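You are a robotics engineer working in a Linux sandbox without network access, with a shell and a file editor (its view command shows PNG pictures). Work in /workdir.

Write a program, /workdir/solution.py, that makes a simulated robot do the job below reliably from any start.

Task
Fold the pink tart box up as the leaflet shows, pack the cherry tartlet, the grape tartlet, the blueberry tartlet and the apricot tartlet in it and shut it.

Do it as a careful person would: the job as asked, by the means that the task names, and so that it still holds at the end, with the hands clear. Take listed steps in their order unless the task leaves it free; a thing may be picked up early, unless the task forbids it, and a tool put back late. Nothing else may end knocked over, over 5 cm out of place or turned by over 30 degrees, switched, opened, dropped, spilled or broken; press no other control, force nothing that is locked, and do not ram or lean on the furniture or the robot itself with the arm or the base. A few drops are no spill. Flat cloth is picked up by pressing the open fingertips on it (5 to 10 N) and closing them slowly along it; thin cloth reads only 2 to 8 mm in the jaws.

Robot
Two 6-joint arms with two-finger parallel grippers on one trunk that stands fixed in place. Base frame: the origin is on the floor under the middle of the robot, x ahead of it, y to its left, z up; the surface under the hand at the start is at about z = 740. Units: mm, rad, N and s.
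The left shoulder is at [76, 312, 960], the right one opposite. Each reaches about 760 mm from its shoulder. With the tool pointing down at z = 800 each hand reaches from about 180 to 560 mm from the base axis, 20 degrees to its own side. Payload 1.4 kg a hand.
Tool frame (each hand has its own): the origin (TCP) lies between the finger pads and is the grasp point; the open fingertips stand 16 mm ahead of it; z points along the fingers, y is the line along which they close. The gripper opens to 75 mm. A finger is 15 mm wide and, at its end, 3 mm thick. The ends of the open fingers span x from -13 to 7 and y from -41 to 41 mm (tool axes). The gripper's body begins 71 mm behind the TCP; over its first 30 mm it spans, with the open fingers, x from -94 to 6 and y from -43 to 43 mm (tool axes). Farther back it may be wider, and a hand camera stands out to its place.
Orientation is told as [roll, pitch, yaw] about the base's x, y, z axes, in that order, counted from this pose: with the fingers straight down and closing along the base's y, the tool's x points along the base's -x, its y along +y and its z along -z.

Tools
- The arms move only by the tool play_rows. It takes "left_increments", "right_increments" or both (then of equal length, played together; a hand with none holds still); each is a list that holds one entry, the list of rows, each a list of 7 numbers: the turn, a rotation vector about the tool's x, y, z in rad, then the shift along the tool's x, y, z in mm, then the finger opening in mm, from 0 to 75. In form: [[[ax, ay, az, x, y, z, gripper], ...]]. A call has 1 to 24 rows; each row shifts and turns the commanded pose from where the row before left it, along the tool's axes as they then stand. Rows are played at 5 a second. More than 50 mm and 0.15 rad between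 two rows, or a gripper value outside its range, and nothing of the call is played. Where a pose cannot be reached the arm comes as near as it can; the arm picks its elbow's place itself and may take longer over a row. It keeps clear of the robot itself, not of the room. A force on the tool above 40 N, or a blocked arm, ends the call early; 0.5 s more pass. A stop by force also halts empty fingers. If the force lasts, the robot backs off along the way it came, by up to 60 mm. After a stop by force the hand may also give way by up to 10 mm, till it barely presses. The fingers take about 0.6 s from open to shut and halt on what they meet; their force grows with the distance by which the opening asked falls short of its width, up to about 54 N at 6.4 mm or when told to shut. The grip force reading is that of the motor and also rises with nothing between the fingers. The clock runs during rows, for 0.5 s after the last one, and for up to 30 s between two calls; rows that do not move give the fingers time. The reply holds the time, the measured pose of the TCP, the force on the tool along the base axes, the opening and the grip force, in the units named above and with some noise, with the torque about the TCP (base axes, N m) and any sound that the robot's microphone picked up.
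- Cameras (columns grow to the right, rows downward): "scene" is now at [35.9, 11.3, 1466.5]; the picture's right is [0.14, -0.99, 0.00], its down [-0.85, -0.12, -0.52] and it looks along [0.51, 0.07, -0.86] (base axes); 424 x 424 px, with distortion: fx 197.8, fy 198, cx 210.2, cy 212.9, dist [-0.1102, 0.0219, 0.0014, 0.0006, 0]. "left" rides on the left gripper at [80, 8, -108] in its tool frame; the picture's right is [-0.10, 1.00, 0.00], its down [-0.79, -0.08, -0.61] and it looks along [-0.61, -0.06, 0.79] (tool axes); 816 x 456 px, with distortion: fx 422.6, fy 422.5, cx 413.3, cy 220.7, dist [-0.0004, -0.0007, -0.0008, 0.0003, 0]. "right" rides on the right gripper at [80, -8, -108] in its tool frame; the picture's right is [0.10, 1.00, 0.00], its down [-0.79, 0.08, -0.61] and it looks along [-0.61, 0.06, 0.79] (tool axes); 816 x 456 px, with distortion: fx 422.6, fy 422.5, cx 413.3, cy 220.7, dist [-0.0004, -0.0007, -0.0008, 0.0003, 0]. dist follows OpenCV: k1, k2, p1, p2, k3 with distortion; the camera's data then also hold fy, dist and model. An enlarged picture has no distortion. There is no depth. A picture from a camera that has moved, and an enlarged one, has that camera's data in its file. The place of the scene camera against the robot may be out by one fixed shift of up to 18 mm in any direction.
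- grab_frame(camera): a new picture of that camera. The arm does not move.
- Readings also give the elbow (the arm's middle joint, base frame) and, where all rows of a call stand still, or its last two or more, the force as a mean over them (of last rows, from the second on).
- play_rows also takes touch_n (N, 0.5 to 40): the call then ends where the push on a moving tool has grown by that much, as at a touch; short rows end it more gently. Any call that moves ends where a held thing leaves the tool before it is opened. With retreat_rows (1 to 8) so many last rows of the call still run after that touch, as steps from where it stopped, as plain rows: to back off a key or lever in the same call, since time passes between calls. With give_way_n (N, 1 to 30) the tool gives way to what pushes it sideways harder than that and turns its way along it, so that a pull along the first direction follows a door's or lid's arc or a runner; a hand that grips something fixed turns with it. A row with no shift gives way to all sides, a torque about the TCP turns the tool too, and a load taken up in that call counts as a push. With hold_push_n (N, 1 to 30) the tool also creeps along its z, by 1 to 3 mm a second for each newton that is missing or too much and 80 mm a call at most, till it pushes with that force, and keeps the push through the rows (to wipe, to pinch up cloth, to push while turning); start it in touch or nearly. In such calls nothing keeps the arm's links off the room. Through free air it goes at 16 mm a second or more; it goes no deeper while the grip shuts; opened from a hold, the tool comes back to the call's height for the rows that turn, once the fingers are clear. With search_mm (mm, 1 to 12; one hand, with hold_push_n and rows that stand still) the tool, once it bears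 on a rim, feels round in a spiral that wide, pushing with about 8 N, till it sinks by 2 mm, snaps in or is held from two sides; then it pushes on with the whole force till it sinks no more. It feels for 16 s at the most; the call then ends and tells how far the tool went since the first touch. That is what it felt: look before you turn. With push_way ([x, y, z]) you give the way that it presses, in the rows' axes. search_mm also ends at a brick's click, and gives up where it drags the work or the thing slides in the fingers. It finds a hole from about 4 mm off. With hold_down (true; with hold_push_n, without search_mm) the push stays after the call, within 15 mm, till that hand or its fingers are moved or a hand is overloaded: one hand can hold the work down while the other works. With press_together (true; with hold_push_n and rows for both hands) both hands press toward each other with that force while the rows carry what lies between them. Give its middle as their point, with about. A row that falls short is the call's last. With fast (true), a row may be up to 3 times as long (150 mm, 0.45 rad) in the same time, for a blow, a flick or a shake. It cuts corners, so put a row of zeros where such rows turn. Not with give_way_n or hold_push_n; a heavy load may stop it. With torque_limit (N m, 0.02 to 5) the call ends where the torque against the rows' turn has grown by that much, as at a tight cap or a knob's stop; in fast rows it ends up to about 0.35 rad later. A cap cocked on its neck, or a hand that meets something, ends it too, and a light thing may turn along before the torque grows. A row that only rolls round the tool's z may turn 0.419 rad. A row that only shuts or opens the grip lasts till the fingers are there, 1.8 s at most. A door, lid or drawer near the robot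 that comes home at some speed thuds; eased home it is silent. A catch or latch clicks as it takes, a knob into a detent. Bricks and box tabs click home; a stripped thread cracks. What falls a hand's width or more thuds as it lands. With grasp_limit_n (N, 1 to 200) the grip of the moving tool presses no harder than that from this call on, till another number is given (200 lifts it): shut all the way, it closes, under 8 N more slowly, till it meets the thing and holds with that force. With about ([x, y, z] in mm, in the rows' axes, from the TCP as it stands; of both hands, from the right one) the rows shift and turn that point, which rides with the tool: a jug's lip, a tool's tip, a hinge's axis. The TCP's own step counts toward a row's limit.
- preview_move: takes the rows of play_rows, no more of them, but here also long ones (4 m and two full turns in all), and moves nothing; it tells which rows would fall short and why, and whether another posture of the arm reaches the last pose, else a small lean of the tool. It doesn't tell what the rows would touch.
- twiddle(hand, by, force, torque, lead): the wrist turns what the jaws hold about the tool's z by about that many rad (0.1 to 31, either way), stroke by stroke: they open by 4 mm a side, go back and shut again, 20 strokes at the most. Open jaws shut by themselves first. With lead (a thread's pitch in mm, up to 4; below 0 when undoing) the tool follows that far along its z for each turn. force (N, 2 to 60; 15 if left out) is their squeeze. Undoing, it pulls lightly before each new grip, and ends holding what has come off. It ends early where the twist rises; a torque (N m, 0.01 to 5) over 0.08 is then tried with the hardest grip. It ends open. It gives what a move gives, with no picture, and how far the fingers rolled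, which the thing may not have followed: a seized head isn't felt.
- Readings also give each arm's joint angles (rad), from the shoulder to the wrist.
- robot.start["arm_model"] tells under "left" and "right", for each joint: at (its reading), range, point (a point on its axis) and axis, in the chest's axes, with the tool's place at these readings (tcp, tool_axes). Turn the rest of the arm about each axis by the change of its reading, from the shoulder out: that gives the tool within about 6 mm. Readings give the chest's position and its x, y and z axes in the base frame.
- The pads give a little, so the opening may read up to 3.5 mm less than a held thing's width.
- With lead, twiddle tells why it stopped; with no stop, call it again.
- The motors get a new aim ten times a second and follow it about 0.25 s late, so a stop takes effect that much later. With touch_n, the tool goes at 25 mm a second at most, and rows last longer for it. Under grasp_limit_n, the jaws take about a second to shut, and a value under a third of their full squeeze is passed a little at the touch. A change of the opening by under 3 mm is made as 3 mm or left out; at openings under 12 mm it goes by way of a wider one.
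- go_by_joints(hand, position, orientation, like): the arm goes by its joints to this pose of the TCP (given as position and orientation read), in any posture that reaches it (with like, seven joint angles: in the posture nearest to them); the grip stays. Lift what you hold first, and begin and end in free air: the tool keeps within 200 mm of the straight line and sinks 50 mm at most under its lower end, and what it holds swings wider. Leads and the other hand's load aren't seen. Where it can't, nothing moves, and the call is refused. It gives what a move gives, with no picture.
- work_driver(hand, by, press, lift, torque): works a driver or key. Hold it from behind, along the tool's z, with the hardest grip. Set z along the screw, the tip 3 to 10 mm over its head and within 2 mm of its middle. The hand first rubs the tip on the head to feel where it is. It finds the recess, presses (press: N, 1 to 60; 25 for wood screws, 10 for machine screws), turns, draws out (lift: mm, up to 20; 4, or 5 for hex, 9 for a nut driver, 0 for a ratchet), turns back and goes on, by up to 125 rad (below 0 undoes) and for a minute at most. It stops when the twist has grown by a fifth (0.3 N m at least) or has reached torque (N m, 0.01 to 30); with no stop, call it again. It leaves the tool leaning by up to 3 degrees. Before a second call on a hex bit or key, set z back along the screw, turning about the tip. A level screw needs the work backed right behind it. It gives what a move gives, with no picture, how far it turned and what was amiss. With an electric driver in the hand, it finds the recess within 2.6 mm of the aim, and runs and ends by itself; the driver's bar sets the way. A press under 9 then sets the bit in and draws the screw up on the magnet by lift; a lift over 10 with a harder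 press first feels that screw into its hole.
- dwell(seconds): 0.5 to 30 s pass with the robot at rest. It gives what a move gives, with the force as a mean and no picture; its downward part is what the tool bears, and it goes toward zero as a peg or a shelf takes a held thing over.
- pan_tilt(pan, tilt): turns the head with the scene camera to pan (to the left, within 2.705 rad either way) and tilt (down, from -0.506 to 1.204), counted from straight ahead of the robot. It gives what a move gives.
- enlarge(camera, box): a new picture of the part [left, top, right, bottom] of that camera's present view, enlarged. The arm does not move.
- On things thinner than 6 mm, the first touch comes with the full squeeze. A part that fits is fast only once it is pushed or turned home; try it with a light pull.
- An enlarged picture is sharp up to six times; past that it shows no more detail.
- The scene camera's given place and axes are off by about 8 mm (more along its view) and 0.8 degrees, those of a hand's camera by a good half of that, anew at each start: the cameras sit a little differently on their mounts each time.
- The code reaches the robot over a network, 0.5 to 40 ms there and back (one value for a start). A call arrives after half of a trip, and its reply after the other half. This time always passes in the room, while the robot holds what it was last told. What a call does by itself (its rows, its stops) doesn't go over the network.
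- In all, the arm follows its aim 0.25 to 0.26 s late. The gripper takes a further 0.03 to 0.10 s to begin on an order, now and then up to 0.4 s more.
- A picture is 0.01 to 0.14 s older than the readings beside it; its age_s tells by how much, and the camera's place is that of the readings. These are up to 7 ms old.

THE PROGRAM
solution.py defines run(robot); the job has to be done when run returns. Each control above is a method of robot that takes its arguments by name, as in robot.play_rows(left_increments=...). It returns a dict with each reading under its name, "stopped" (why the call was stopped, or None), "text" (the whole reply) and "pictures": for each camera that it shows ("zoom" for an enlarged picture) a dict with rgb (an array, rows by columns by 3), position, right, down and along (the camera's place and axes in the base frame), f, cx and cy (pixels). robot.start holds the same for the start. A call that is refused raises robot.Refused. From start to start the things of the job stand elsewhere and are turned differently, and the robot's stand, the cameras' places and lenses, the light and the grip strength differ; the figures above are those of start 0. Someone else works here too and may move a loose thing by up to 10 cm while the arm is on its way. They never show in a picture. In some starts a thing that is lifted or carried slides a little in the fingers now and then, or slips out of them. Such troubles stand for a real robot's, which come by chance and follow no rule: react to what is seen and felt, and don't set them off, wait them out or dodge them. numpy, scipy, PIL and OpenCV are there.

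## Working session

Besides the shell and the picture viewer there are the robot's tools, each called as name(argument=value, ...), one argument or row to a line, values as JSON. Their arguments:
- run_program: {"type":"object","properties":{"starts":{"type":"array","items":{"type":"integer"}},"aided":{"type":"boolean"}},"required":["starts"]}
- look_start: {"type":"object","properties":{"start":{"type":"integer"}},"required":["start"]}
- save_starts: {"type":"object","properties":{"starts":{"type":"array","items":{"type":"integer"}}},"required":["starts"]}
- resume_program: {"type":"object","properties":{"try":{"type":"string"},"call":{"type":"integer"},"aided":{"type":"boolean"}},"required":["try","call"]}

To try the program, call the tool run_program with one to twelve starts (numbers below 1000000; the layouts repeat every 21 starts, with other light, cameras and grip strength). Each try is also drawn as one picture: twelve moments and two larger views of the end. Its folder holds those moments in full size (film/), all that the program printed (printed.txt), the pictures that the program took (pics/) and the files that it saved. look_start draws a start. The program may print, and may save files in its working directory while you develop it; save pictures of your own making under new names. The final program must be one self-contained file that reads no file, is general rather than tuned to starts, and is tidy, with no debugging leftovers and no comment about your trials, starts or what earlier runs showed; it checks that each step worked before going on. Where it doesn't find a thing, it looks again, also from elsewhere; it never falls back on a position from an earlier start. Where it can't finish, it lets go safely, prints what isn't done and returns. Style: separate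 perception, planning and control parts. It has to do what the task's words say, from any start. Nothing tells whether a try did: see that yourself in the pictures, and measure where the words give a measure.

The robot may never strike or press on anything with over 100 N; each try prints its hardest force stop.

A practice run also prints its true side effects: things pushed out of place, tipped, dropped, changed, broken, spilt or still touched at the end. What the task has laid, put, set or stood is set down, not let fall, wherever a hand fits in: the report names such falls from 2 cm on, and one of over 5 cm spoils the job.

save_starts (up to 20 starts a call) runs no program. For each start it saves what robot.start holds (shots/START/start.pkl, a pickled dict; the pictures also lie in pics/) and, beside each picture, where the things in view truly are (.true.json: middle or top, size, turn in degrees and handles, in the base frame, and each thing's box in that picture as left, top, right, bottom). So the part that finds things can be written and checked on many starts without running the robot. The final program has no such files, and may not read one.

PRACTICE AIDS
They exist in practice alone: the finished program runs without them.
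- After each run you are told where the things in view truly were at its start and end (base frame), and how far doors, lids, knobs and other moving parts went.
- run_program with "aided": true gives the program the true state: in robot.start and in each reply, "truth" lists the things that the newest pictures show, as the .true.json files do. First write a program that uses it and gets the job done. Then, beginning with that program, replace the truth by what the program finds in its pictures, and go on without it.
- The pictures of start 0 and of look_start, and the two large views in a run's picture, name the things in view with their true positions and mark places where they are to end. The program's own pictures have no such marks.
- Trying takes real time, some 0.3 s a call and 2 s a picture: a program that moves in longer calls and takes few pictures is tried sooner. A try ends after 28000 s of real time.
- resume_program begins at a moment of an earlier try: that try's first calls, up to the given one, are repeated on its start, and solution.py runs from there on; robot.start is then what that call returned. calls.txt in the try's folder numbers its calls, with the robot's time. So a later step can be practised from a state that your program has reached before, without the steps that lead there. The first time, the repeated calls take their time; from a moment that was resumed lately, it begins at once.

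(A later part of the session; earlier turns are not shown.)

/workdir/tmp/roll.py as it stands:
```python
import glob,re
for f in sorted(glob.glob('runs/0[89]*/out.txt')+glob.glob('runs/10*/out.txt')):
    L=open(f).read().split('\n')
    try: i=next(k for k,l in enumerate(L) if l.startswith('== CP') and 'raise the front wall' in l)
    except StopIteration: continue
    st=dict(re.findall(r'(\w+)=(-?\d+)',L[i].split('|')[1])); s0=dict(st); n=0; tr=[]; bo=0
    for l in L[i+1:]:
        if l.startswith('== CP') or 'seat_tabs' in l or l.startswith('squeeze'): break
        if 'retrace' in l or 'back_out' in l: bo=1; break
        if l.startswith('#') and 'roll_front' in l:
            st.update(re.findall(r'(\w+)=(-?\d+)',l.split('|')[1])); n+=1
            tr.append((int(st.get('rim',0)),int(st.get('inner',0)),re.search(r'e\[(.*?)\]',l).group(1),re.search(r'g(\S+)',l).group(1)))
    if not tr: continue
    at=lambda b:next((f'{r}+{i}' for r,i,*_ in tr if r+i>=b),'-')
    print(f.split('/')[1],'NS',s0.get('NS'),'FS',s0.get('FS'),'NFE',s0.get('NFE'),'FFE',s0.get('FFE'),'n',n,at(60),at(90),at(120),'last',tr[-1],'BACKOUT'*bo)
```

run_program(
  starts=[239,232,233,234,235,236,237,238],
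  aided=true,
)

```text
start 239: the program ran to its end; ended at 555 s after 341 calls; force stops 0; side effects: none; picture: runs/111_start239/film.png
truly, at the start (base frame, mm): pink tart box middle [460.0, -191.0, 742.0], turned 180.0 degrees; cherry tartlet middle [449.0, 229.0, 762.0], turned 144.0 degrees; pink tart box inside top [460.0, -193.0, 743.0], turned 180.0 degrees; grape tartlet middle [380.0, 280.0, 762.0], turned 167.0 degrees; blueberry tartlet middle [390.0, 149.0, 762.0], turned -170.0 degrees; apricot tartlet middle [321.0, 200.0, 762.0], turned -147.0 degrees; pastry board middle [385.0, 215.0, 746.0], turned 144.0 degrees; pink tart box right front ear middle [354.0, -79.0, 741.0], turned to 0.0 degrees (shut 90.0, open 0.0); pink tart box right side middle [354.0, -191.0, 742.0], turned to -0.0 degrees (shut 90.0, open 0.0); pink tart box front wall middle [460.0, -80.0, 741.0], turned to 0.0 degrees (shut 90.0, open 0.0); pink tart box wall top middle [460.0, -52.0, 741.0], turned to -0.0 degrees (shut 90.0, open 0.0); pink tart box inner wall middle [460.0, -25.0, 741.0], turned to -0.0 degrees (shut 90.0, open 0.0); pink tart box right back ear middle [354.0, -302.0, 742.0], turned to -0.0 degrees (shut 90.0, open 0.0); pink tart box left front ear middle [566.0, -79.0, 741.0], turned to 0.0 degrees (shut 90.0, open 0.0); pink tart box back wall middle [460.0, -303.0, 742.0], turned to -0.0 degrees (shut 90.0, open 0.0); pink tart box left side middle [566.0, -192.0, 742.0], turned to -0.0 degrees (shut 90.0, open 0.0)
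truly, at the end (base frame, mm): pink tart box middle [402.0, -194.0, 741.0], turned 178.0 degrees; cherry tartlet middle [449.0, 229.0, 762.0], turned 144.0 degrees; pink tart box inside top [402.0, -196.0, 743.0], turned 178.0 degrees; grape tartlet middle [380.0, 280.0, 762.0], turned 167.0 degrees; blueberry tartlet middle [390.0, 149.0, 762.0], turned -170.0 degrees; apricot tartlet middle [321.0, 200.0, 762.0], turned -147.0 degrees; pink tart box right lid wing middle [300.0, -412.0, 742.0], turned to 0.2 degrees (shut 90.0, open 0.0); pink tart box right back ear middle [310.0, -301.0, 766.0], turned to -16.4 degrees (shut 90.0, open 0.0); pink tart box lid middle [396.0, -412.0, 741.0], turned to -0.0 degrees (shut 90.0, open 0.0); pink tart box lid flap middle [393.0, -513.0, 742.0], turned to 0.0 degrees (shut 90.0, open 0.0); pink tart box back wall middle [399.0, -306.0, 741.0], turned to 0.0 degrees (shut 90.0, open 0.0); pink tart box right side middle [321.0, -192.0, 766.0], turned to 90.4 degrees (shut 90.0, open 0.0); pastry board middle [385.0, 215.0, 746.0], turned 144.0 degrees; pink tart box left lid wing middle [492.0, -417.0, 742.0], turned to 0.0 degrees (shut 90.0, open 0.0); pink tart box left back ear middle [483.0, -307.0, 766.0], turned to -6.2 degrees (shut 90.0, open 0.0); pink tart box right front ear middle [352.0, -109.0, 766.0], turned to 89.6 degrees (shut 90.0, open 0.0)
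truly, parts that move: pink tart box right front ear turns from 90 (shut) to 0 (open) degrees: 0 at the start, -78.5 to 157.2 on the way, 89.6 at the end; pink tart box right side turns from 90 (shut) to 0 (open) degrees: -0 at the start, -0 to 161 on the way, 90.4 at the end; pink tart box front wall turns from 90 (shut) to 0 (open) degrees: 0 at the start, 0 to 91.2 on the way, 89.4 at the end; pink tart box wall top turns from 90 (shut) to 0 (open) degrees: -0 at the start, -0.2 to 98.2 on the way, 90 at the end; pink tart box inner wall turns from 90 (shut) to 0 (open) degrees: -0 at the start, -0 to 110.5 on the way, 89.1 at the end; pink tart box right back ear turns from 90 (shut) to 0 (open) degrees: -0 at the start, -78 to -0 on the way, -16.4 at the end; pink tart box left front ear turns from 90 (shut) to 0 (open) degrees: 0 at the start, -23.4 to 149.4 on the way, 89.6 at the end; pink tart box back wall turns from 90 (shut) to 0 (open) degrees: -0 at the start, -0.9 to 0.2 on the way, 0 at the end

start 232: the program ran to its end; ended at 545 s after 328 calls; force stops 0; side effects: none; picture: runs/111_start232/film.png
truly, at the start (base frame, mm): pink tart box middle [460.0, -191.0, 742.0], turned 180.0 degrees; cherry tartlet middle [558.0, 253.0, 762.0], turned 159.0 degrees; pink tart box inside top [460.0, -193.0, 743.0], turned 180.0 degrees; grape tartlet middle [478.0, 283.0, 762.0], turned -178.0 degrees; blueberry tartlet middle [523.0, 160.0, 762.0], turned -155.0 degrees; apricot tartlet middle [442.0, 190.0, 762.0], turned -132.0 degrees; pink tart box right front ear middle [354.0, -79.0, 741.0], turned to 0.0 degrees (shut 90.0, open 0.0); pink tart box right side middle [354.0, -191.0, 742.0], turned to -0.0 degrees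 (shut 90.0, open 0.0); pink tart box front wall middle [460.0, -80.0, 741.0], turned to 0.0 degrees (shut 90.0, open 0.0); pink tart box wall top middle [460.0, -52.0, 741.0], turned to -0.0 degrees (shut 90.0, open 0.0); pink tart box inner wall middle [460.0, -25.0, 741.0], turned to -0.0 degrees (shut 90.0, open 0.0); pink tart box right back ear middle [354.0, -302.0, 742.0], turned to -0.0 degrees (shut 90.0, open 0.0); pink tart box back wall middle [460.0, -303.0, 742.0], turned to -0.0 degrees (shut 90.0, open 0.0); pink tart box left front ear middle [566.0, -79.0, 741.0], turned to 0.0 degrees (shut 90.0, open 0.0); pink tart box left side middle [566.0, -192.0, 742.0], turned to -0.0 degrees (shut 90.0, open 0.0); pink tart box right lid wing middle [364.0, -412.0, 741.0], turned to 0.0 degrees (shut 90.0, open 0.0)
truly, at the end (base frame, mm): pink tart box middle [402.0, -189.0, 742.0], turned -180.0 degrees; cherry tartlet middle [558.0, 253.0, 762.0], turned 159.0 degrees; pink tart box inside top [402.0, -191.0, 743.0], turned -180.0 degrees; grape tartlet middle [478.0, 283.0, 762.0], turned -178.0 degrees; blueberry tartlet middle [523.0, 160.0, 762.0], turned -155.0 degrees; apricot tartlet middle [442.0, 190.0, 762.0], turned -132.0 degrees; pink tart box right lid wing middle [308.0, -411.0, 742.0], turned to 0.0 degrees (shut 90.0, open 0.0); pink tart box right back ear middle [315.0, -300.0, 766.0], turned to -13.2 degrees (shut 90.0, open 0.0); pink tart box lid middle [404.0, -407.0, 741.0], turned to 0.0 degrees (shut 90.0, open 0.0); pink tart box lid flap middle [405.0, -508.0, 742.0], turned to 0.0 degrees (shut 90.0, open 0.0); pink tart box back wall middle [403.0, -301.0, 742.0], turned to -0.0 degrees (shut 90.0, open 0.0); pink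 tart box right side middle [321.0, -190.0, 766.0], turned to 90.0 degrees (shut 90.0, open 0.0); pink tart box left back ear middle [487.0, -299.0, 766.0], turned to -3.6 degrees (shut 90.0, open 0.0); pink tart box left lid wing middle [500.0, -409.0, 742.0], turned to 0.0 degrees (shut 90.0, open 0.0); pink tart box right front ear middle [350.0, -106.0, 766.0], turned to 89.6 degrees (shut 90.0, open 0.0); pink tart box left side middle [484.0, -189.0, 766.0], turned to 89.4 degrees (shut 90.0, open 0.0)
truly, parts that move: pink tart box right front ear turns from 90 (shut) to 0 (open) degrees: 0 at the start, -48.4 to 159.7 on the way, 89.6 at the end; pink tart box right side turns from 90 (shut) to 0 (open) degrees: -0 at the start, -0 to 151.9 on the way, 90 at the end; pink tart box front wall turns from 90 (shut) to 0 (open) degrees: 0 at the start, 0 to 91.3 on the way, 89.4 at the end; pink tart box wall top turns from 90 (shut) to 0 (open) degrees: -0 at the start, -0.2 to 98.4 on the way, 90.4 at the end; pink tart box inner wall turns from 90 (shut) to 0 (open) degrees: -0 at the start, -0 to 111.1 on the way, 88.8 at the end; pink tart box right back ear turns from 90 (shut) to 0 (open) degrees: -0 at the start, -48.3 to 0.1 on the way, -13.2 at the end; pink tart box back wall turns from 90 (shut) to 0 (open) degrees: -0 at the start, -0.5 to 0.1 on the way, -0 at the end; pink tart box left front ear turns from 90 (shut) to 0 (open) degrees: 0 at the start, -17.7 to 149.7 on the way, 89.6 at the end

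start 233: the program ran to its end; ended at 510 s after 306 calls; force stops 0; side effects: none; picture: runs/111_start233/film.png
truly, at the start (base frame, mm): pink tart box middle [460.0, -191.0, 742.0], turned 180.0 degrees; cherry tartlet middle [446.0, 250.0, 762.0], turned 151.0 degrees; pink tart box inside top [460.0, -193.0, 743.0], turned 180.0 degrees; grape tartlet middle [370.0, 292.0, 762.0], turned 174.0 degrees; blueberry tartlet middle [398.0, 163.0, 762.0], turned -163.0 degrees; apricot tartlet middle [323.0, 204.0, 762.0], turned -140.0 degrees; pastry board middle [384.0, 227.0, 746.0], turned 151.0 degrees; pink tart box right front ear middle [354.0, -79.0, 741.0], turned to 0.0 degrees (shut 90.0, open 0.0); pink tart box right side middle [354.0, -191.0, 742.0], turned to -0.0 degrees (shut 90.0, open 0.0); pink tart box inner wall middle [460.0, -25.0, 741.0], turned to -0.0 degrees (shut 90.0, open 0.0); pink tart box wall top middle [460.0, -52.0, 741.0], turned to -0.0 degrees (shut 90.0, open 0.0); pink tart box front wall middle [460.0, -80.0, 741.0], turned to 0.0 degrees (shut 90.0, open 0.0); pink tart box right back ear middle [354.0, -302.0, 742.0], turned to -0.0 degrees (shut 90.0, open 0.0); pink tart box left front ear middle [566.0, -79.0, 741.0], turned to 0.0 degrees (shut 90.0, open 0.0); pink tart box back wall middle [460.0, -303.0, 742.0], turned to -0.0 degrees (shut 90.0, open 0.0); pink tart box left side middle [566.0, -192.0, 742.0], turned to -0.0 degrees (shut 90.0, open 0.0)
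truly, at the end (base frame, mm): pink tart box middle [396.0, -189.0, 741.0], turned -179.0 degrees; cherry tartlet middle [446.0, 250.0, 762.0], turned 151.0 degrees; pink tart box inside top [396.0, -190.0, 743.0], turned -179.0 degrees; grape tartlet middle [370.0, 292.0, 762.0], turned 174.0 degrees; blueberry tartlet middle [398.0, 163.0, 762.0], turned -163.0 degrees; apricot tartlet middle [323.0, 204.0, 762.0], turned -140.0 degrees; pink tart box right lid wing middle [304.0, -411.0, 742.0], turned to 0.0 degrees (shut 90.0, open 0.0); pink tart box right back ear middle [312.0, -301.0, 766.0], turned to -9.0 degrees (shut 90.0, open 0.0); pink tart box lid middle [400.0, -406.0, 742.0], turned to -0.0 degrees (shut 90.0, open 0.0); pink tart box lid flap middle [402.0, -507.0, 742.0], turned to 0.0 degrees (shut 90.0, open 0.0); pink tart box back wall middle [398.0, -300.0, 742.0], turned to 0.0 degrees (shut 90.0, open 0.0); pink tart box right side middle [314.0, -190.0, 766.0], turned to 89.7 degrees (shut 90.0, open 0.0); pastry board middle [384.0, 227.0, 746.0], turned 151.0 degrees; pink tart box left back ear middle [482.0, -298.0, 766.0], turned to -4.1 degrees (shut 90.0, open 0.0); pink tart box left lid wing middle [496.0, -407.0, 742.0], turned to 0.0 degrees (shut 90.0, open 0.0); pink tart box right front ear middle [342.0, -106.0, 766.0], turned to 89.6 degrees (shut 90.0, open 0.0)
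truly, parts that move: pink tart box right front ear turns from 90 (shut) to 0 (open) degrees: 0 at the start, -27.9 to 154.3 on the way, 89.6 at the end; pink tart box right side turns from 90 (shut) to 0 (open) degrees: -0 at the start, -0 to 146.7 on the way, 89.7 at the end; pink tart box inner wall turns from 90 (shut) to 0 (open) degrees: -0 at the start, -0 to 111.2 on the way, 88.5 at the end; pink tart box wall top turns from 90 (shut) to 0 (open) degrees: -0 at the start, -0.2 to 98.3 on the way, 90.7 at the end; pink tart box front wall turns from 90 (shut) to 0 (open) degrees: 0 at the start, -0.1 to 91.5 on the way, 89.4 at the end; pink tart box right back ear turns from 90 (shut) to 0 (open) degrees: -0 at the start, -27.9 to -0 on the way, -9 at the end; pink tart box left front ear turns from 90 (shut) to 0 (open) degrees: 0 at the start, -21 to 160.1 on the way, 89.6 at the end; pink tart box back wall turns from 90 (shut) to 0 (open) degrees: -0 at the start, -0.5 to 0.5 on the way, 0 at the end

start 234: the program ran to its end; ended at 512 s after 306 calls; force stops 0; side effects: none; picture: runs/111_start234/film.png
truly, at the start (base frame, mm): pink tart box middle [410.0, -191.0, 742.0], turned 180.0 degrees; cherry tartlet middle [357.0, 312.0, 762.0], turned -152.0 degrees; pink tart box inside top [410.0, -193.0, 743.0], turned 180.0 degrees; grape tartlet middle [281.0, 271.0, 762.0], turned -129.0 degrees; blueberry tartlet middle [405.0, 224.0, 762.0], turned -106.0 degrees; apricot tartlet middle [329.0, 183.0, 762.0], turned -83.0 degrees; pink tart box right front ear middle [304.0, -79.0, 741.0], turned to 0.0 degrees (shut 90.0, open 0.0); pastry board middle [343.0, 248.0, 746.0], turned -152.0 degrees; pink tart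 box wall top middle [410.0, -52.0, 741.0], turned to -0.0 degrees (shut 90.0, open 0.0); pink tart box right side middle [304.0, -191.0, 742.0], turned to -0.0 degrees (shut 90.0, open 0.0); pink tart box inner wall middle [410.0, -25.0, 741.0], turned to -0.0 degrees (shut 90.0, open 0.0); pink tart box front wall middle [410.0, -80.0, 741.0], turned to 0.0 degrees (shut 90.0, open 0.0); pink tart box left front ear middle [516.0, -79.0, 741.0], turned to 0.0 degrees (shut 90.0, open 0.0); pink tart box right back ear middle [304.0, -302.0, 742.0], turned to -0.0 degrees (shut 90.0, open 0.0); pink tart box left side middle [516.0, -192.0, 742.0], turned to -0.0 degrees (shut 90.0, open 0.0); pink tart box back wall middle [410.0, -303.0, 742.0], turned to -0.0 degrees (shut 90.0, open 0.0)
truly, at the end (base frame, mm): pink tart box middle [410.0, -192.0, 742.0], turned 179.0 degrees; cherry tartlet middle [357.0, 312.0, 762.0], turned -152.0 degrees; pink tart box inside top [409.0, -194.0, 743.0], turned 179.0 degrees; grape tartlet middle [281.0, 271.0, 762.0], turned -129.0 degrees; blueberry tartlet middle [405.0, 224.0, 762.0], turned -106.0 degrees; apricot tartlet middle [329.0, 183.0, 762.0], turned -83.0 degrees; pink tart box right lid wing middle [308.0, -410.0, 742.0], turned to 0.1 degrees (shut 90.0, open 0.0); pink tart box right back ear middle [323.0, -301.0, 766.0], turned to -5.5 degrees (shut 90.0, open 0.0); pink tart box lid middle [405.0, -409.0, 741.0], turned to 0.0 degrees (shut 90.0, open 0.0); pink tart box lid flap middle [402.0, -511.0, 742.0], turned to 0.0 degrees (shut 90.0, open 0.0); pastry board middle [343.0, 248.0, 746.0], turned -152.0 degrees; pink tart box back wall middle [407.0, -303.0, 742.0], turned to -0.0 degrees (shut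 90.0, open 0.0); pink tart box right side middle [328.0, -190.0, 766.0], turned to 89.3 degrees (shut 90.0, open 0.0); pink tart box left back ear middle [492.0, -305.0, 766.0], turned to -7.4 degrees (shut 90.0, open 0.0); pink tart box left lid wing middle [500.0, -415.0, 742.0], turned to 0.0 degrees (shut 90.0, open 0.0); pink tart box right front ear middle [359.0, -108.0, 766.0], turned to 89.6 degrees (shut 90.0, open 0.0)
truly, parts that move: pink tart box right front ear turns from 90 (shut) to 0 (open) degrees: 0 at the start, -22.3 to 156.1 on the way, 89.6 at the end; pink tart box wall top turns from 90 (shut) to 0 (open) degrees: -0 at the start, -0.2 to 98.3 on the way, 89.8 at the end; pink tart box right side turns from 90 (shut) to 0 (open) degrees: -0 at the start, -0 to 144.2 on the way, 89.3 at the end; pink tart box inner wall turns from 90 (shut) to 0 (open) degrees: -0 at the start, -0 to 101.6 on the way, 89.4 at the end; pink tart box front wall turns from 90 (shut) to 0 (open) degrees: 0 at the start, 0 to 91.8 on the way, 89.4 at the end; pink tart box left front ear turns from 90 (shut) to 0 (open) degrees: 0 at the start, -26.4 to 150.6 on the way, 89.6 at the end; pink tart box right back ear turns from 90 (shut) to 0 (open) degrees: -0 at the start, -22.3 to -0 on the way, -5.5 at the end; pink tart box left side turns from 90 (shut) to 0 (open) degrees: -0 at the start, -0 to 145.8 on the way, 89.3 at the end

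start 235: the program ran to its end; ended at 483 s after 288 calls; force stops 0; side effects: none; picture: runs/111_start235/film.png
truly, at the start (base frame, mm): pink tart box middle [410.0, -241.0, 742.0], turned 180.0 degrees; cherry tartlet middle [407.0, 191.0, 762.0], turned 151.0 degrees; pink tart box inside top [410.0, -243.0, 743.0], turned 180.0 degrees; grape tartlet middle [332.0, 232.0, 762.0], turned 174.0 degrees; blueberry tartlet middle [359.0, 103.0, 762.0], turned -163.0 degrees; apricot tartlet middle [284.0, 145.0, 762.0], turned -140.0 degrees; pastry board middle [345.0, 168.0, 746.0], turned 151.0 degrees; pink tart box right front ear middle [304.0, -129.0, 741.0], turned to 0.0 degrees (shut 90.0, open 0.0); pink tart box wall top middle [410.0, -102.0, 741.0], turned to -0.0 degrees (shut 90.0, open 0.0); pink tart box inner wall middle [410.0, -75.0, 741.0], turned to -0.0 degrees (shut 90.0, open 0.0); pink tart box right side middle [304.0, -241.0, 742.0], turned to -0.0 degrees (shut 90.0, open 0.0); pink tart box front wall middle [410.0, -130.0, 741.0], turned to 0.0 degrees (shut 90.0, open 0.0); pink tart box left front ear middle [516.0, -129.0, 741.0], turned to 0.0 degrees (shut 90.0, open 0.0); pink tart box right back ear middle [304.0, -352.0, 742.0], turned to -0.0 degrees (shut 90.0, open 0.0); pink tart box left side middle [516.0, -242.0, 742.0], turned to -0.0 degrees (shut 90.0, open 0.0); pink tart box back wall middle [410.0, -353.0, 742.0], turned to -0.0 degrees (shut 90.0, open 0.0)
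truly, at the end (base frame, mm): pink tart box middle [404.0, -204.0, 741.0], turned 179.0 degrees; cherry tartlet middle [407.0, 191.0, 762.0], turned 151.0 degrees; pink tart box inside top [404.0, -206.0, 743.0], turned 179.0 degrees; grape tartlet middle [332.0, 232.0, 762.0], turned 174.0 degrees; blueberry tartlet middle [359.0, 103.0, 762.0], turned -163.0 degrees; apricot tartlet middle [284.0, 145.0, 762.0], turned -140.0 degrees; pink tart box right lid wing middle [305.0, -423.0, 742.0], turned to 0.0 degrees (shut 90.0, open 0.0); pink tart box right back ear middle [317.0, -314.0, 766.0], turned to -8.0 degrees (shut 90.0, open 0.0); pink tart box lid middle [401.0, -421.0, 741.0], turned to 0.0 degrees (shut 90.0, open 0.0); pink tart box lid flap middle [400.0, -523.0, 742.0], turned to 0.0 degrees (shut 90.0, open 0.0); pink tart box back wall middle [402.0, -315.0, 741.0], turned to -0.0 degrees (shut 90.0, open 0.0); pink tart box right side middle [322.0, -203.0, 766.0], turned to 89.2 degrees (shut 90.0, open 0.0); pink tart box left back ear middle [486.0, -315.0, 766.0], turned to -3.3 degrees (shut 90.0, open 0.0); pink tart box left lid wing middle [497.0, -425.0, 742.0], turned to 0.0 degrees (shut 90.0, open 0.0); pastry board middle [345.0, 168.0, 746.0], turned 151.0 degrees; pink tart box right front ear middle [352.0, -120.0, 766.0], turned to 89.6 degrees (shut 90.0, open 0.0)
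truly, parts that move: pink tart box right front ear turns from 90 (shut) to 0 (open) degrees: 0 at the start, -26.9 to 155.9 on the way, 89.6 at the end; pink tart box wall top turns from 90 (shut) to 0 (open) degrees: -0 at the start, -0.2 to 97.9 on the way, 90.4 at the end; pink tart box inner wall turns from 90 (shut) to 0 (open) degrees: -0 at the start, -0 to 110.1 on the way, 88.7 at the end; pink tart box right side turns from 90 (shut) to 0 (open) degrees: -0 at the start, -0 to 145.9 on the way, 89.2 at the end; pink tart box front wall turns from 90 (shut) to 0 (open) degrees: 0 at the start, -1.4 to 90.8 on the way, 89.4 at the end; pink tart box left front ear turns from 90 (shut) to 0 (open) degrees: 0 at the start, -17.5 to 149.2 on the way, 89.6 at the end; pink tart box right back ear turns from 90 (shut) to 0 (open) degrees: -0 at the start, -26.8 to 0.1 on the way, -8 at the end; pink tart box left side turns from 90 (shut) to 0 (open) degrees: -0 at the start, -0 to 142.5 on the way, 89.2 at the end

start 236: the program ran to its end; ended at 591 s after 357 calls; force stops 0; side effects: none; picture: runs/111_start236/film.png
truly, at the start (base frame, mm): pink tart box middle [460.0, -291.0, 742.0], turned 180.0 degrees; cherry tartlet middle [388.0, 201.0, 762.0], turned -144.0 degrees; pink tart box inside top [460.0, -293.0, 743.0], turned 180.0 degrees; grape tartlet middle [318.0, 150.0, 762.0], turned -121.0 degrees; blueberry tartlet middle [446.0, 119.0, 762.0], turned -98.0 degrees; apricot tartlet middle [376.0, 69.0, 762.0], turned -75.0 degrees; pastry board middle [382.0, 135.0, 746.0], turned -144.0 degrees; pink tart box right front ear middle [354.0, -179.0, 741.0], turned to 0.0 degrees (shut 90.0, open 0.0); pink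 tart box right side middle [354.0, -291.0, 742.0], turned to -0.0 degrees (shut 90.0, open 0.0); pink tart box front wall middle [460.0, -180.0, 741.0], turned to 0.0 degrees (shut 90.0, open 0.0); pink tart box wall top middle [460.0, -152.0, 741.0], turned to -0.0 degrees (shut 90.0, open 0.0); pink tart box inner wall middle [460.0, -125.0, 741.0], turned to -0.0 degrees (shut 90.0, open 0.0); pink tart box right back ear middle [354.0, -402.0, 742.0], turned to -0.0 degrees (shut 90.0, open 0.0); pink tart box back wall middle [460.0, -403.0, 742.0], turned to -0.0 degrees (shut 90.0, open 0.0); pink tart box left front ear middle [566.0, -179.0, 741.0], turned to 0.0 degrees (shut 90.0, open 0.0); pink tart box left side middle [566.0, -292.0, 742.0], turned to -0.0 degrees (shut 90.0, open 0.0)
truly, at the end (base frame, mm): pink tart box middle [398.0, -193.0, 742.0], turned -180.0 degrees; cherry tartlet middle [388.0, 201.0, 762.0], turned -144.0 degrees; pink tart box inside top [398.0, -195.0, 743.0], turned -180.0 degrees; grape tartlet middle [318.0, 150.0, 762.0], turned -121.0 degrees; blueberry tartlet middle [446.0, 119.0, 762.0], turned -98.0 degrees; apricot tartlet middle [376.0, 69.0, 762.0], turned -75.0 degrees; pink tart box right lid wing middle [302.0, -414.0, 742.0], turned to 0.1 degrees (shut 90.0, open 0.0); pink tart box right back ear middle [308.0, -303.0, 766.0], turned to -17.5 degrees (shut 90.0, open 0.0); pink tart box lid middle [398.0, -411.0, 741.0], turned to 0.0 degrees (shut 90.0, open 0.0); pink tart box lid flap middle [398.0, -512.0, 742.0], turned to 0.0 degrees (shut 90.0, open 0.0); pink tart box back wall middle [398.0, -305.0, 741.0], turned to -0.0 degrees (shut 90.0, open 0.0); pink tart box right side middle [316.0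, -193.0, 766.0], turned to 90.1 degrees (shut 90.0, open 0.0); pink tart box left back ear middle [483.0, -304.0, 766.0], turned to -6.2 degrees (shut 90.0, open 0.0); pink tart box left lid wing middle [494.0, -414.0, 742.0], turned to 0.0 degrees (shut 90.0, open 0.0); pink tart box right front ear middle [346.0, -110.0, 766.0], turned to 89.6 degrees (shut 90.0, open 0.0); pastry board middle [382.0, 135.0, 746.0], turned -144.0 degrees
truly, parts that move: pink tart box right front ear turns from 90 (shut) to 0 (open) degrees: 0 at the start, -78.9 to 155.6 on the way, 89.6 at the end; pink tart box right side turns from 90 (shut) to 0 (open) degrees: -0 at the start, -0 to 161.6 on the way, 90.1 at the end; pink tart box front wall turns from 90 (shut) to 0 (open) degrees: 0 at the start, -0.2 to 91.2 on the way, 89.4 at the end; pink tart box wall top turns from 90 (shut) to 0 (open) degrees: -0 at the start, -0.2 to 97.9 on the way, 91.6 at the end; pink tart box inner wall turns from 90 (shut) to 0 (open) degrees: -0 at the start, -0 to 110.5 on the way, 87.6 at the end; pink tart box right back ear turns from 90 (shut) to 0 (open) degrees: -0 at the start, -78.9 to 0.1 on the way, -17.5 at the end; pink tart box back wall turns from 90 (shut) to 0 (open) degrees: -0 at the start, -0.7 to 0.4 on the way, -0 at the end; pink tart box left front ear turns from 90 (shut) to 0 (open) degrees: 0 at the start, -24.2 to 153.2 on the way, 89.6 at the end

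start 237: the program ran to its end; ended at 606 s after 365 calls; force stops 0; side effects: none; picture: runs/111_start237/film.png
truly, at the start (base frame, mm): pink tart box middle [410.0, -92.0, 742.0], turned -180.0 degrees; cherry tartlet middle [359.0, 411.0, 762.0], turned -124.0 degrees; pink tart box inside top [410.0, -94.0, 743.0], turned -180.0 degrees; grape tartlet middle [311.0, 340.0, 762.0], turned -101.0 degrees; blueberry tartlet middle [442.0, 356.0, 762.0], turned -78.0 degrees; apricot tartlet middle [394.0, 284.0, 762.0], turned -55.0 degrees; pink tart box right front ear middle [304.0, 20.0, 741.0], turned to 0.0 degrees (shut 90.0, open 0.0); pink tart box right side middle [304.0, -92.0, 742.0], turned to -0.0 degrees (shut 90.0, open 0.0); pink tart box front wall middle [410.0, 19.0, 741.0], turned to 0.0 degrees (shut 90.0, open 0.0); pink tart box wall top middle [410.0, 47.0, 741.0], turned to -0.0 degrees (shut 90.0, open 0.0); pink tart box inner wall middle [409.0, 74.0, 741.0], turned to -0.0 degrees (shut 90.0, open 0.0); pink tart box right back ear middle [304.0, -203.0, 742.0], turned to -0.0 degrees (shut 90.0, open 0.0); pastry board middle [377.0, 348.0, 746.0], turned -124.0 degrees; pink tart box back wall middle [410.0, -204.0, 742.0], turned to -0.0 degrees (shut 90.0, open 0.0); pink tart box left front ear middle [516.0, 20.0, 741.0], turned to 0.0 degrees (shut 90.0, open 0.0); pink tart box left side middle [516.0, -92.0, 742.0], turned to -0.0 degrees (shut 90.0, open 0.0)
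truly, at the end (base frame, mm): pink tart box middle [392.0, -191.0, 742.0], turned 178.0 degrees; cherry tartlet middle [359.0, 411.0, 762.0], turned -124.0 degrees; pink tart box inside top [391.0, -193.0, 743.0], turned 178.0 degrees; grape tartlet middle [311.0, 340.0, 762.0], turned -101.0 degrees; blueberry tartlet middle [442.0, 356.0, 762.0], turned -78.0 degrees; apricot tartlet middle [394.0, 284.0, 762.0], turned -55.0 degrees; pink tart box right lid wing middle [288.0, -408.0, 742.0], turned to 0.1 degrees (shut 90.0, open 0.0); pink tart box right back ear middle [298.0, -298.0, 766.0], turned to -16.8 degrees (shut 90.0, open 0.0); pink tart box lid middle [384.0, -408.0, 741.0], turned to 0.0 degrees (shut 90.0, open 0.0); pastry board middle [377.0, 348.0, 746.0], turned -124.0 degrees; pink tart box lid flap middle [380.0, -510.0, 742.0], turned to 0.0 degrees (shut 90.0, open 0.0); pink tart box back wall middle [388.0, -302.0, 741.0], turned to -0.0 degrees (shut 90.0, open 0.0); pink tart box right side middle [310.0, -188.0, 766.0], turned to 90.1 degrees (shut 90.0, open 0.0); pink tart box left lid wing middle [480.0, -415.0, 742.0], turned to 0.0 degrees (shut 90.0, open 0.0); pink tart box left back ear middle [470.0, -305.0, 766.0], turned to -2.3 degrees (shut 90.0, open 0.0); pink tart box left side middle [473.0, -194.0, 766.0], turned to 89.4 degrees (shut 90.0, open 0.0)
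truly, parts that move: pink tart box right front ear turns from 90 (shut) to 0 (open) degrees: 0 at the start, -77 to 152.1 on the way, 89.6 at the end; pink tart box right side turns from 90 (shut) to 0 (open) degrees: -0 at the start, -0 to 160.4 on the way, 90.1 at the end; pink tart box front wall turns from 90 (shut) to 0 (open) degrees: 0 at the start, 0 to 91.2 on the way, 89.4 at the end; pink tart box wall top turns from 90 (shut) to 0 (open) degrees: -0 at the start, -0.2 to 98.3 on the way, 91.8 at the end; pink tart box inner wall turns from 90 (shut) to 0 (open) degrees: -0 at the start, -9.3 to 107 on the way, 87.3 at the end; pink tart box right back ear turns from 90 (shut) to 0 (open) degrees: -0 at the start, -76.9 to -0 on the way, -16.8 at the end; pink tart box back wall turns from 90 (shut) to 0 (open) degrees: -0 at the start, -1 to 0.2 on the way, -0 at the end; pink tart box left front ear turns from 90 (shut) to 0 (open) degrees: 0 at the start, -16.3 to 152 on the way, 89.6 at the end

start 238: the program ran to its end; ended at 547 s after 329 calls; force stops 1, the hardest at 40 N; side effects: none; picture: runs/111_start238/film.png
truly, at the start (base frame, mm): pink tart box middle [360.0, -191.0, 742.0], turned 180.0 degrees; cherry tartlet middle [369.0, 180.0, 762.0], turned 80.0 degrees; pink tart box inside top [360.0, -193.0, 743.0], turned 180.0 degrees; grape tartlet middle [383.0, 265.0, 762.0], turned 103.0 degrees; blueberry tartlet middle [270.0, 197.0, 762.0], turned 126.0 degrees; apricot tartlet middle [285.0, 282.0, 762.0], turned 149.0 degrees; pastry board middle [327.0, 231.0, 746.0], turned 80.0 degrees; pink tart box right front ear middle [254.0, -79.0, 741.0], turned to 0.0 degrees (shut 90.0, open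 0.0); pink tart box inner wall middle [360.0, -25.0, 741.0], turned to -0.0 degrees (shut 90.0, open 0.0); pink tart box front wall middle [360.0, -80.0, 741.0], turned to 0.0 degrees (shut 90.0, open 0.0); pink tart box wall top middle [360.0, -52.0, 741.0], turned to -0.0 degrees (shut 90.0, open 0.0); pink tart box right side middle [254.0, -191.0, 742.0], turned to -0.0 degrees (shut 90.0, open 0.0); pink tart box left front ear middle [466.0, -79.0, 741.0], turned to 0.0 degrees (shut 90.0, open 0.0); pink tart box right back ear middle [254.0, -302.0, 742.0], turned to -0.0 degrees (shut 90.0, open 0.0); pink tart box left side middle [466.0, -191.0, 742.0], turned to -0.0 degrees (shut 90.0, open 0.0); pink tart box back wall middle [360.0, -303.0, 742.0], turned to -0.0 degrees (shut 90.0, open 0.0)
truly, at the end (base frame, mm): pink tart box middle [385.0, -193.0, 742.0], turned 179.0 degrees; cherry tartlet middle [369.0, 180.0, 762.0], turned 80.0 degrees; pink tart box inside top [385.0, -194.0, 743.0], turned 179.0 degrees; grape tartlet middle [383.0, 265.0, 762.0], turned 103.0 degrees; blueberry tartlet middle [270.0, 197.0, 762.0], turned 126.0 degrees; apricot tartlet middle [285.0, 282.0, 762.0], turned 149.0 degrees; pink tart box right lid wing middle [286.0, -412.0, 742.0], turned to 0.1 degrees (shut 90.0, open 0.0); pink tart box right back ear middle [294.0, -301.0, 766.0], turned to -16.7 degrees (shut 90.0, open 0.0); pink tart box lid middle [382.0, -410.0, 741.0], turned to 0.0 degrees (shut 90.0, open 0.0); pink tart box lid flap middle [381.0, -511.0, 742.0], turned to 0.0 degrees (shut 90.0, open 0.0); pink tart box back wall middle [384.0, -304.0, 742.0], turned to -0.0 degrees (shut 90.0, open 0.0); pastry board middle [327.0, 231.0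, 746.0], turned 80.0 degrees; pink tart box right side middle [303.0, -192.0, 766.0], turned to 90.1 degrees (shut 90.0, open 0.0); pink tart box left lid wing middle [478.0, -414.0, 742.0], turned to 0.0 degrees (shut 90.0, open 0.0); pink tart box left back ear middle [467.0, -304.0, 766.0], turned to -3.4 degrees (shut 90.0, open 0.0); pink tart box right front ear middle [334.0, -109.0, 766.0], turned to 89.6 degrees (shut 90.0, open 0.0)
truly, parts that move: pink tart box right front ear turns from 90 (shut) to 0 (open) degrees: 0 at the start, -78.8 to 154.3 on the way, 89.6 at the end; pink tart box inner wall turns from 90 (shut) to 0 (open) degrees: -0 at the start, -0.9 to 109.9 on the way, 87.3 at the end; pink tart box front wall turns from 90 (shut) to 0 (open) degrees: 0 at the start, -1.6 to 91.1 on the way, 89.4 at the end; pink tart box wall top turns from 90 (shut) to 0 (open) degrees: -0 at the start, -0.2 to 98.3 on the way, 91.9 at the end; pink tart box right side turns from 90 (shut) to 0 (open) degrees: -0 at the start, -0 to 161 on the way, 90.1 at the end; pink tart box left front ear turns from 90 (shut) to 0 (open) degrees: 0 at the start, -18.3 to 151.1 on the way, 89.6 at the end; pink tart box right back ear turns from 90 (shut) to 0 (open) degrees: -0 at the start, -78.7 to 0.1 on the way, -16.7 at the end; pink tart box left side turns from 90 (shut) to 0 (open) degrees: -0 at the start, -0 to 142.8 on the way, 89.6 at the end
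```

```bash
cd /workdir && python3 tmp/roll.py >/dev/null; for s in 239 232 233 234 235 236 237 238; do echo "== $s $(grep MODE runs/111_start$s/out.txt)"; awk '/== CP.*raise the front wall/{p=1} p{print}' runs/111_start$s/out.txt | grep -E "== CP|Trying|Could|squeeze (35|50)|FAILED|get_clear|look#.* h " | cut -c1-170; done
```

```text
== 239 MODE old
== CP 286 t=477 raise the front wall | (402,-194,2)y-2 NS=91 NFE=89 NBE=-16 FBE=-6 
squeeze 35 13.6 19.3 (402,-194,1)y-2 FS=90 rim=69 inner=104 
squeeze 50 8.8 42.3 inner=110 
  look#329 h 0.99 271 err(3,5,1) front=89/90 rim=90/80! inner=90/99! FBE=-6/-6 NBE=-17/-16 score
  look#341 h 0.99 269 err(2,5,1) front=89/89 rim=90/90 inner=90/89 FBE=-6/-6 NBE=-17/-16 score
== CP 341 t=555 lock the front wall | (402,-194,1)y-2 NS=90 NFE=90 NBE=-16 FBE=-6 
FAILED stop ['exp:2646']
== 232 MODE old low
== CP 256 t=442 raise the front wall | (422,-189,2)y-1 NS=89 NFE=91 NBE=-13 FBE=-4 
squeeze 35 17.5 23.3 FS=90 rim=75 inner=93 
squeeze 50 8.7 50.2 rim=69 inner=111 
  look#316 h 0.97 264 err(1,0,0) front=90/90 rim=90/81! inner=90/98! FBE=-4/-4 NBE=-13/-13 score
  look#328 h 0.97 261 err(1,-0,0) front=90/89 rim=90/90 inner=90/89 FBE=-4/-4 NBE=-13/-13 score
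== CP 328 t=545 lock the front wall | (402,-189,2)y0 NS=90 FS=89 NFE=90 NBE=-13 FBE=-4 
FAILED stop ['exp:2646']
== 233 MODE old low
== CP 254 t=434 raise the front wall | (396,-188,2)y1 NS=86 NFE=88 NBE=-9 FBE=-4 
squeeze 35 14.1 23.4 NS=90 NFE=91 rim=70 inner=102 
squeeze 50 8.6 50.5 (396,-189,1)y1 NFE=90 FFE=90 rim=69 inner=111 
  look#294 h 0.97 266 err(7,-1,-0) front=90/90 rim=90/81! inner=90/98! FBE=-4/-4 NBE=-9/-9 score
  look#306 h 0.98 268 err(6,-1,-0) front=90/89 rim=90/91 inner=90/88 FBE=-4/-4 NBE=-9/-9 score
== CP 306 t=510 lock the front wall | (396,-189,1)y1 NS=90 NFE=90 NBE=-9 FBE=-4 
FAILED stop ['exp:2646']
== 234 MODE low
== CP 250 t=429 raise the front wall | (410,-191,2)y-1 NS=85 NFE=89 NBE=-6 FBE=-7 
squeeze 35 21.2 31.2 NS=89 FS=89 rim=89 inner=72 
squeeze 50 14.3 39.3 rim=71 inner=100 
  look#296 h 0.99 277 err(-7,-2,-0) front=90/90 rim=90/81! inner=90/98! FBE=-7/-7 NBE=-5/-6 score
  look#306 h 0.99 276 err(-7,-3,-0) front=90/89 rim=90/90 inner=90/89 FBE=-7/-7 NBE=-6/-6 score
== CP 306 t=512 lock the front wall | (410,-192,2)y-1 NS=89 NFE=90 NBE=-6 FBE=-7 
FAILED stop ['exp:2646']
== 235 MODE low
== CP 244 t=416 raise the front wall | (405,-204,2)y-1 NS=86 NFE=89 NBE=-8 FBE=-3 
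squeeze 35 9.9 14.8 rim=68 inner=110 
  look#280 h 0.99 273 err(-1,3,1) front=90/90 rim=90/80! inner=90/99! FBE=-4/-3 NBE=-8/-8 score
  look#288 h 0.99 272 err(-2,2,1) front=90/89 rim=90/90 inner=90/89 FBE=-4/-3 NBE=-8/-8 score
== CP 288 t=483 lock the front wall | (404,-204,1)y-1 NS=89 NFE=90 NBE=-8 FBE=-3 
FAILED stop ['exp:2646']
== 236 MODE stall14
== CP 262 t=448 raise the front wall | (397,-192,2)y0 NS=91 NFE=89 NBE=-18 FBE=-6 
Trying to lock the front wall: the inner wall does not roll over.
#286 get_clear l[-7 40 94][-7 115 91] e[2 -4 0] F[1 -1 -2] g75/0 | FS=86 NFE=89 FFE=87 front=52 rim=51 inner=9 
#288 get_clear r[3 -33 83][3 -15 90] e[4 10 3] F[-0 0 -2] g20/0 | (398,-193,2)y0 
  look#292 h 0.95 336 err(7,0,0) front=50/52 rim=41/51! inner=23/9! FBE=-6/-6 NBE=-18/-18 score
squeeze 35 9.0 23.4 rim=70 inner=110 
  look#345 h 0.99 272 err(8,0,0) front=90/90 rim=90/79! inner=90/100! FBE=-6/-6 NBE=-18/-18 score
  look#357 h 0.99 272 err(7,-0,0) front=89/89 rim=90/92 inner=90/88 FBE=-6/-6 NBE=-18/-18 score
== CP 357 t=591 lock the front wall | (398,-193,2)y0 NS=90 NFE=90 NBE=-18 FBE=-6 
FAILED stop ['exp:2646']
== 237 MODE stall10
== CP 262 t=441 raise the front wall | (393,-188,2)y-2 NS=90 FS=84 NBE=-17 FBE=-2 
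Trying to lock the front wall: the inner wall does not roll over.
#280 get_clear l[4 42 141][2 107 104] e[4 -0 -5] F[-1 -1 -1] g75/0 | NFE=87 FFE=86 front=54 rim=34 inner=1 
#282 get_clear r[4 -36 85][4 -18 92] e[4 7 6] F[0 0 -2] g20/0 | (393,-189,2)y-2 front=52 
  look#286 h 0.90 269 err(3,-1,-0) front=58/52 rim=70/34! inner=70/1! FBE=-2/-2 NBE=-17/-17 score
Trying to lock the front wall: the inner wall does not roll over.
#295 get_clear l[-4 87 149][-1 121 82] e[4 3 1] F[-0 -2 -2] g75/0 | NFE=87 FFE=86 front=56 rim=31 inner=-0 
#297 get_clear r[3 -37 84][3 -18 92] e[4 7 5] F[1 1 -2] g20/0 | (392,-190,2)y-2 front=55 
  look#301 h 0.91 273 err(3,-1,-0) front=51/52 rim=70/31! inner=70/-0! FBE=-2/-2 NBE=-17/-17 score
Trying to lock the front wall: the inner wall does not roll over.
#310 get_clear l[-5 92 145][-4 126 78] e[1 2 -4] F[0 -1 -2] g75/0 | NS=89 NFE=87 FFE=86 front=59 rim=24 inner=1 
#312 get_clear r[-1 -33 84][-1 -15 91] e[5 4 5] F[0 2 -3] g20/0 | (391,-191,2)y-2 front=58 
  look#316 h 0.89 298 err(3,-1,-0) front=51/52 rim=23/24 inner=3/1 FBE=-2/-2 NBE=-17/-17 score
squeeze 35 12.9 23.6 (392,-191,1)y-2 rim=69 inner=104 
squeeze 50 8.6 47.5 rim=73 inner=107 
  look#353 h 0.97 261 err(3,-2,-0) front=89/90 rim=90/81! inner=90/98! FBE=-2/-2 NBE=-18/-17 score
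  look#365 h 0.98 263 err(3,-2,-0) front=89/89 rim=90/92 inner=90/87 FBE=-2/-2 NBE=-17/-17 score
== CP 365 t=606 lock the front wall | (392,-191,2)y-2 NS=90 FS=89 NBE=-17 FBE=-2 
FAILED stop ['exp:2646']
== 238 MODE stall6
== CP 252 t=424 raise the front wall | (382,-193,1)y-1 NS=91 NFE=88 NBE=-16 FBE=-3 
Trying to lock the front wall: the inner wall does not roll over.
#268 get_clear l[-8 58 127][-8 98 64] e[0 1 -5] F[0 0 3] g75/0 | 
#270 get_clear r[5 -49 77][4 -31 84] e[3 -4 -3] F[-0 -0 -1] g20/0 | (382,-229,2)y-1 front=50 
  look#274 h 0.97 290c err(15,4,0) front=48/50 rim=6/3 inner=1/1 FBE=-3/-3 NBE=-17/-17 score
squeeze 35 8.9 32.5 rim=70 inner=110 
  look#319 h 0.93 236 err(14,5,1) front=89/90 rim=91/80! inner=98/99 FBE=-3/-3 NBE=-17/-17 score
  look#329 h 0.98 263 err(14,5,1) front=89/89 rim=90/92 inner=90/87 FBE=-3/-3 NBE=-17/-17 score
== CP 329 t=547 lock the front wall | (385,-193,2)y-1 NS=90 NFE=90 NBE=-17 FBE=-3 
FAILED stop ['exp:2646']
```

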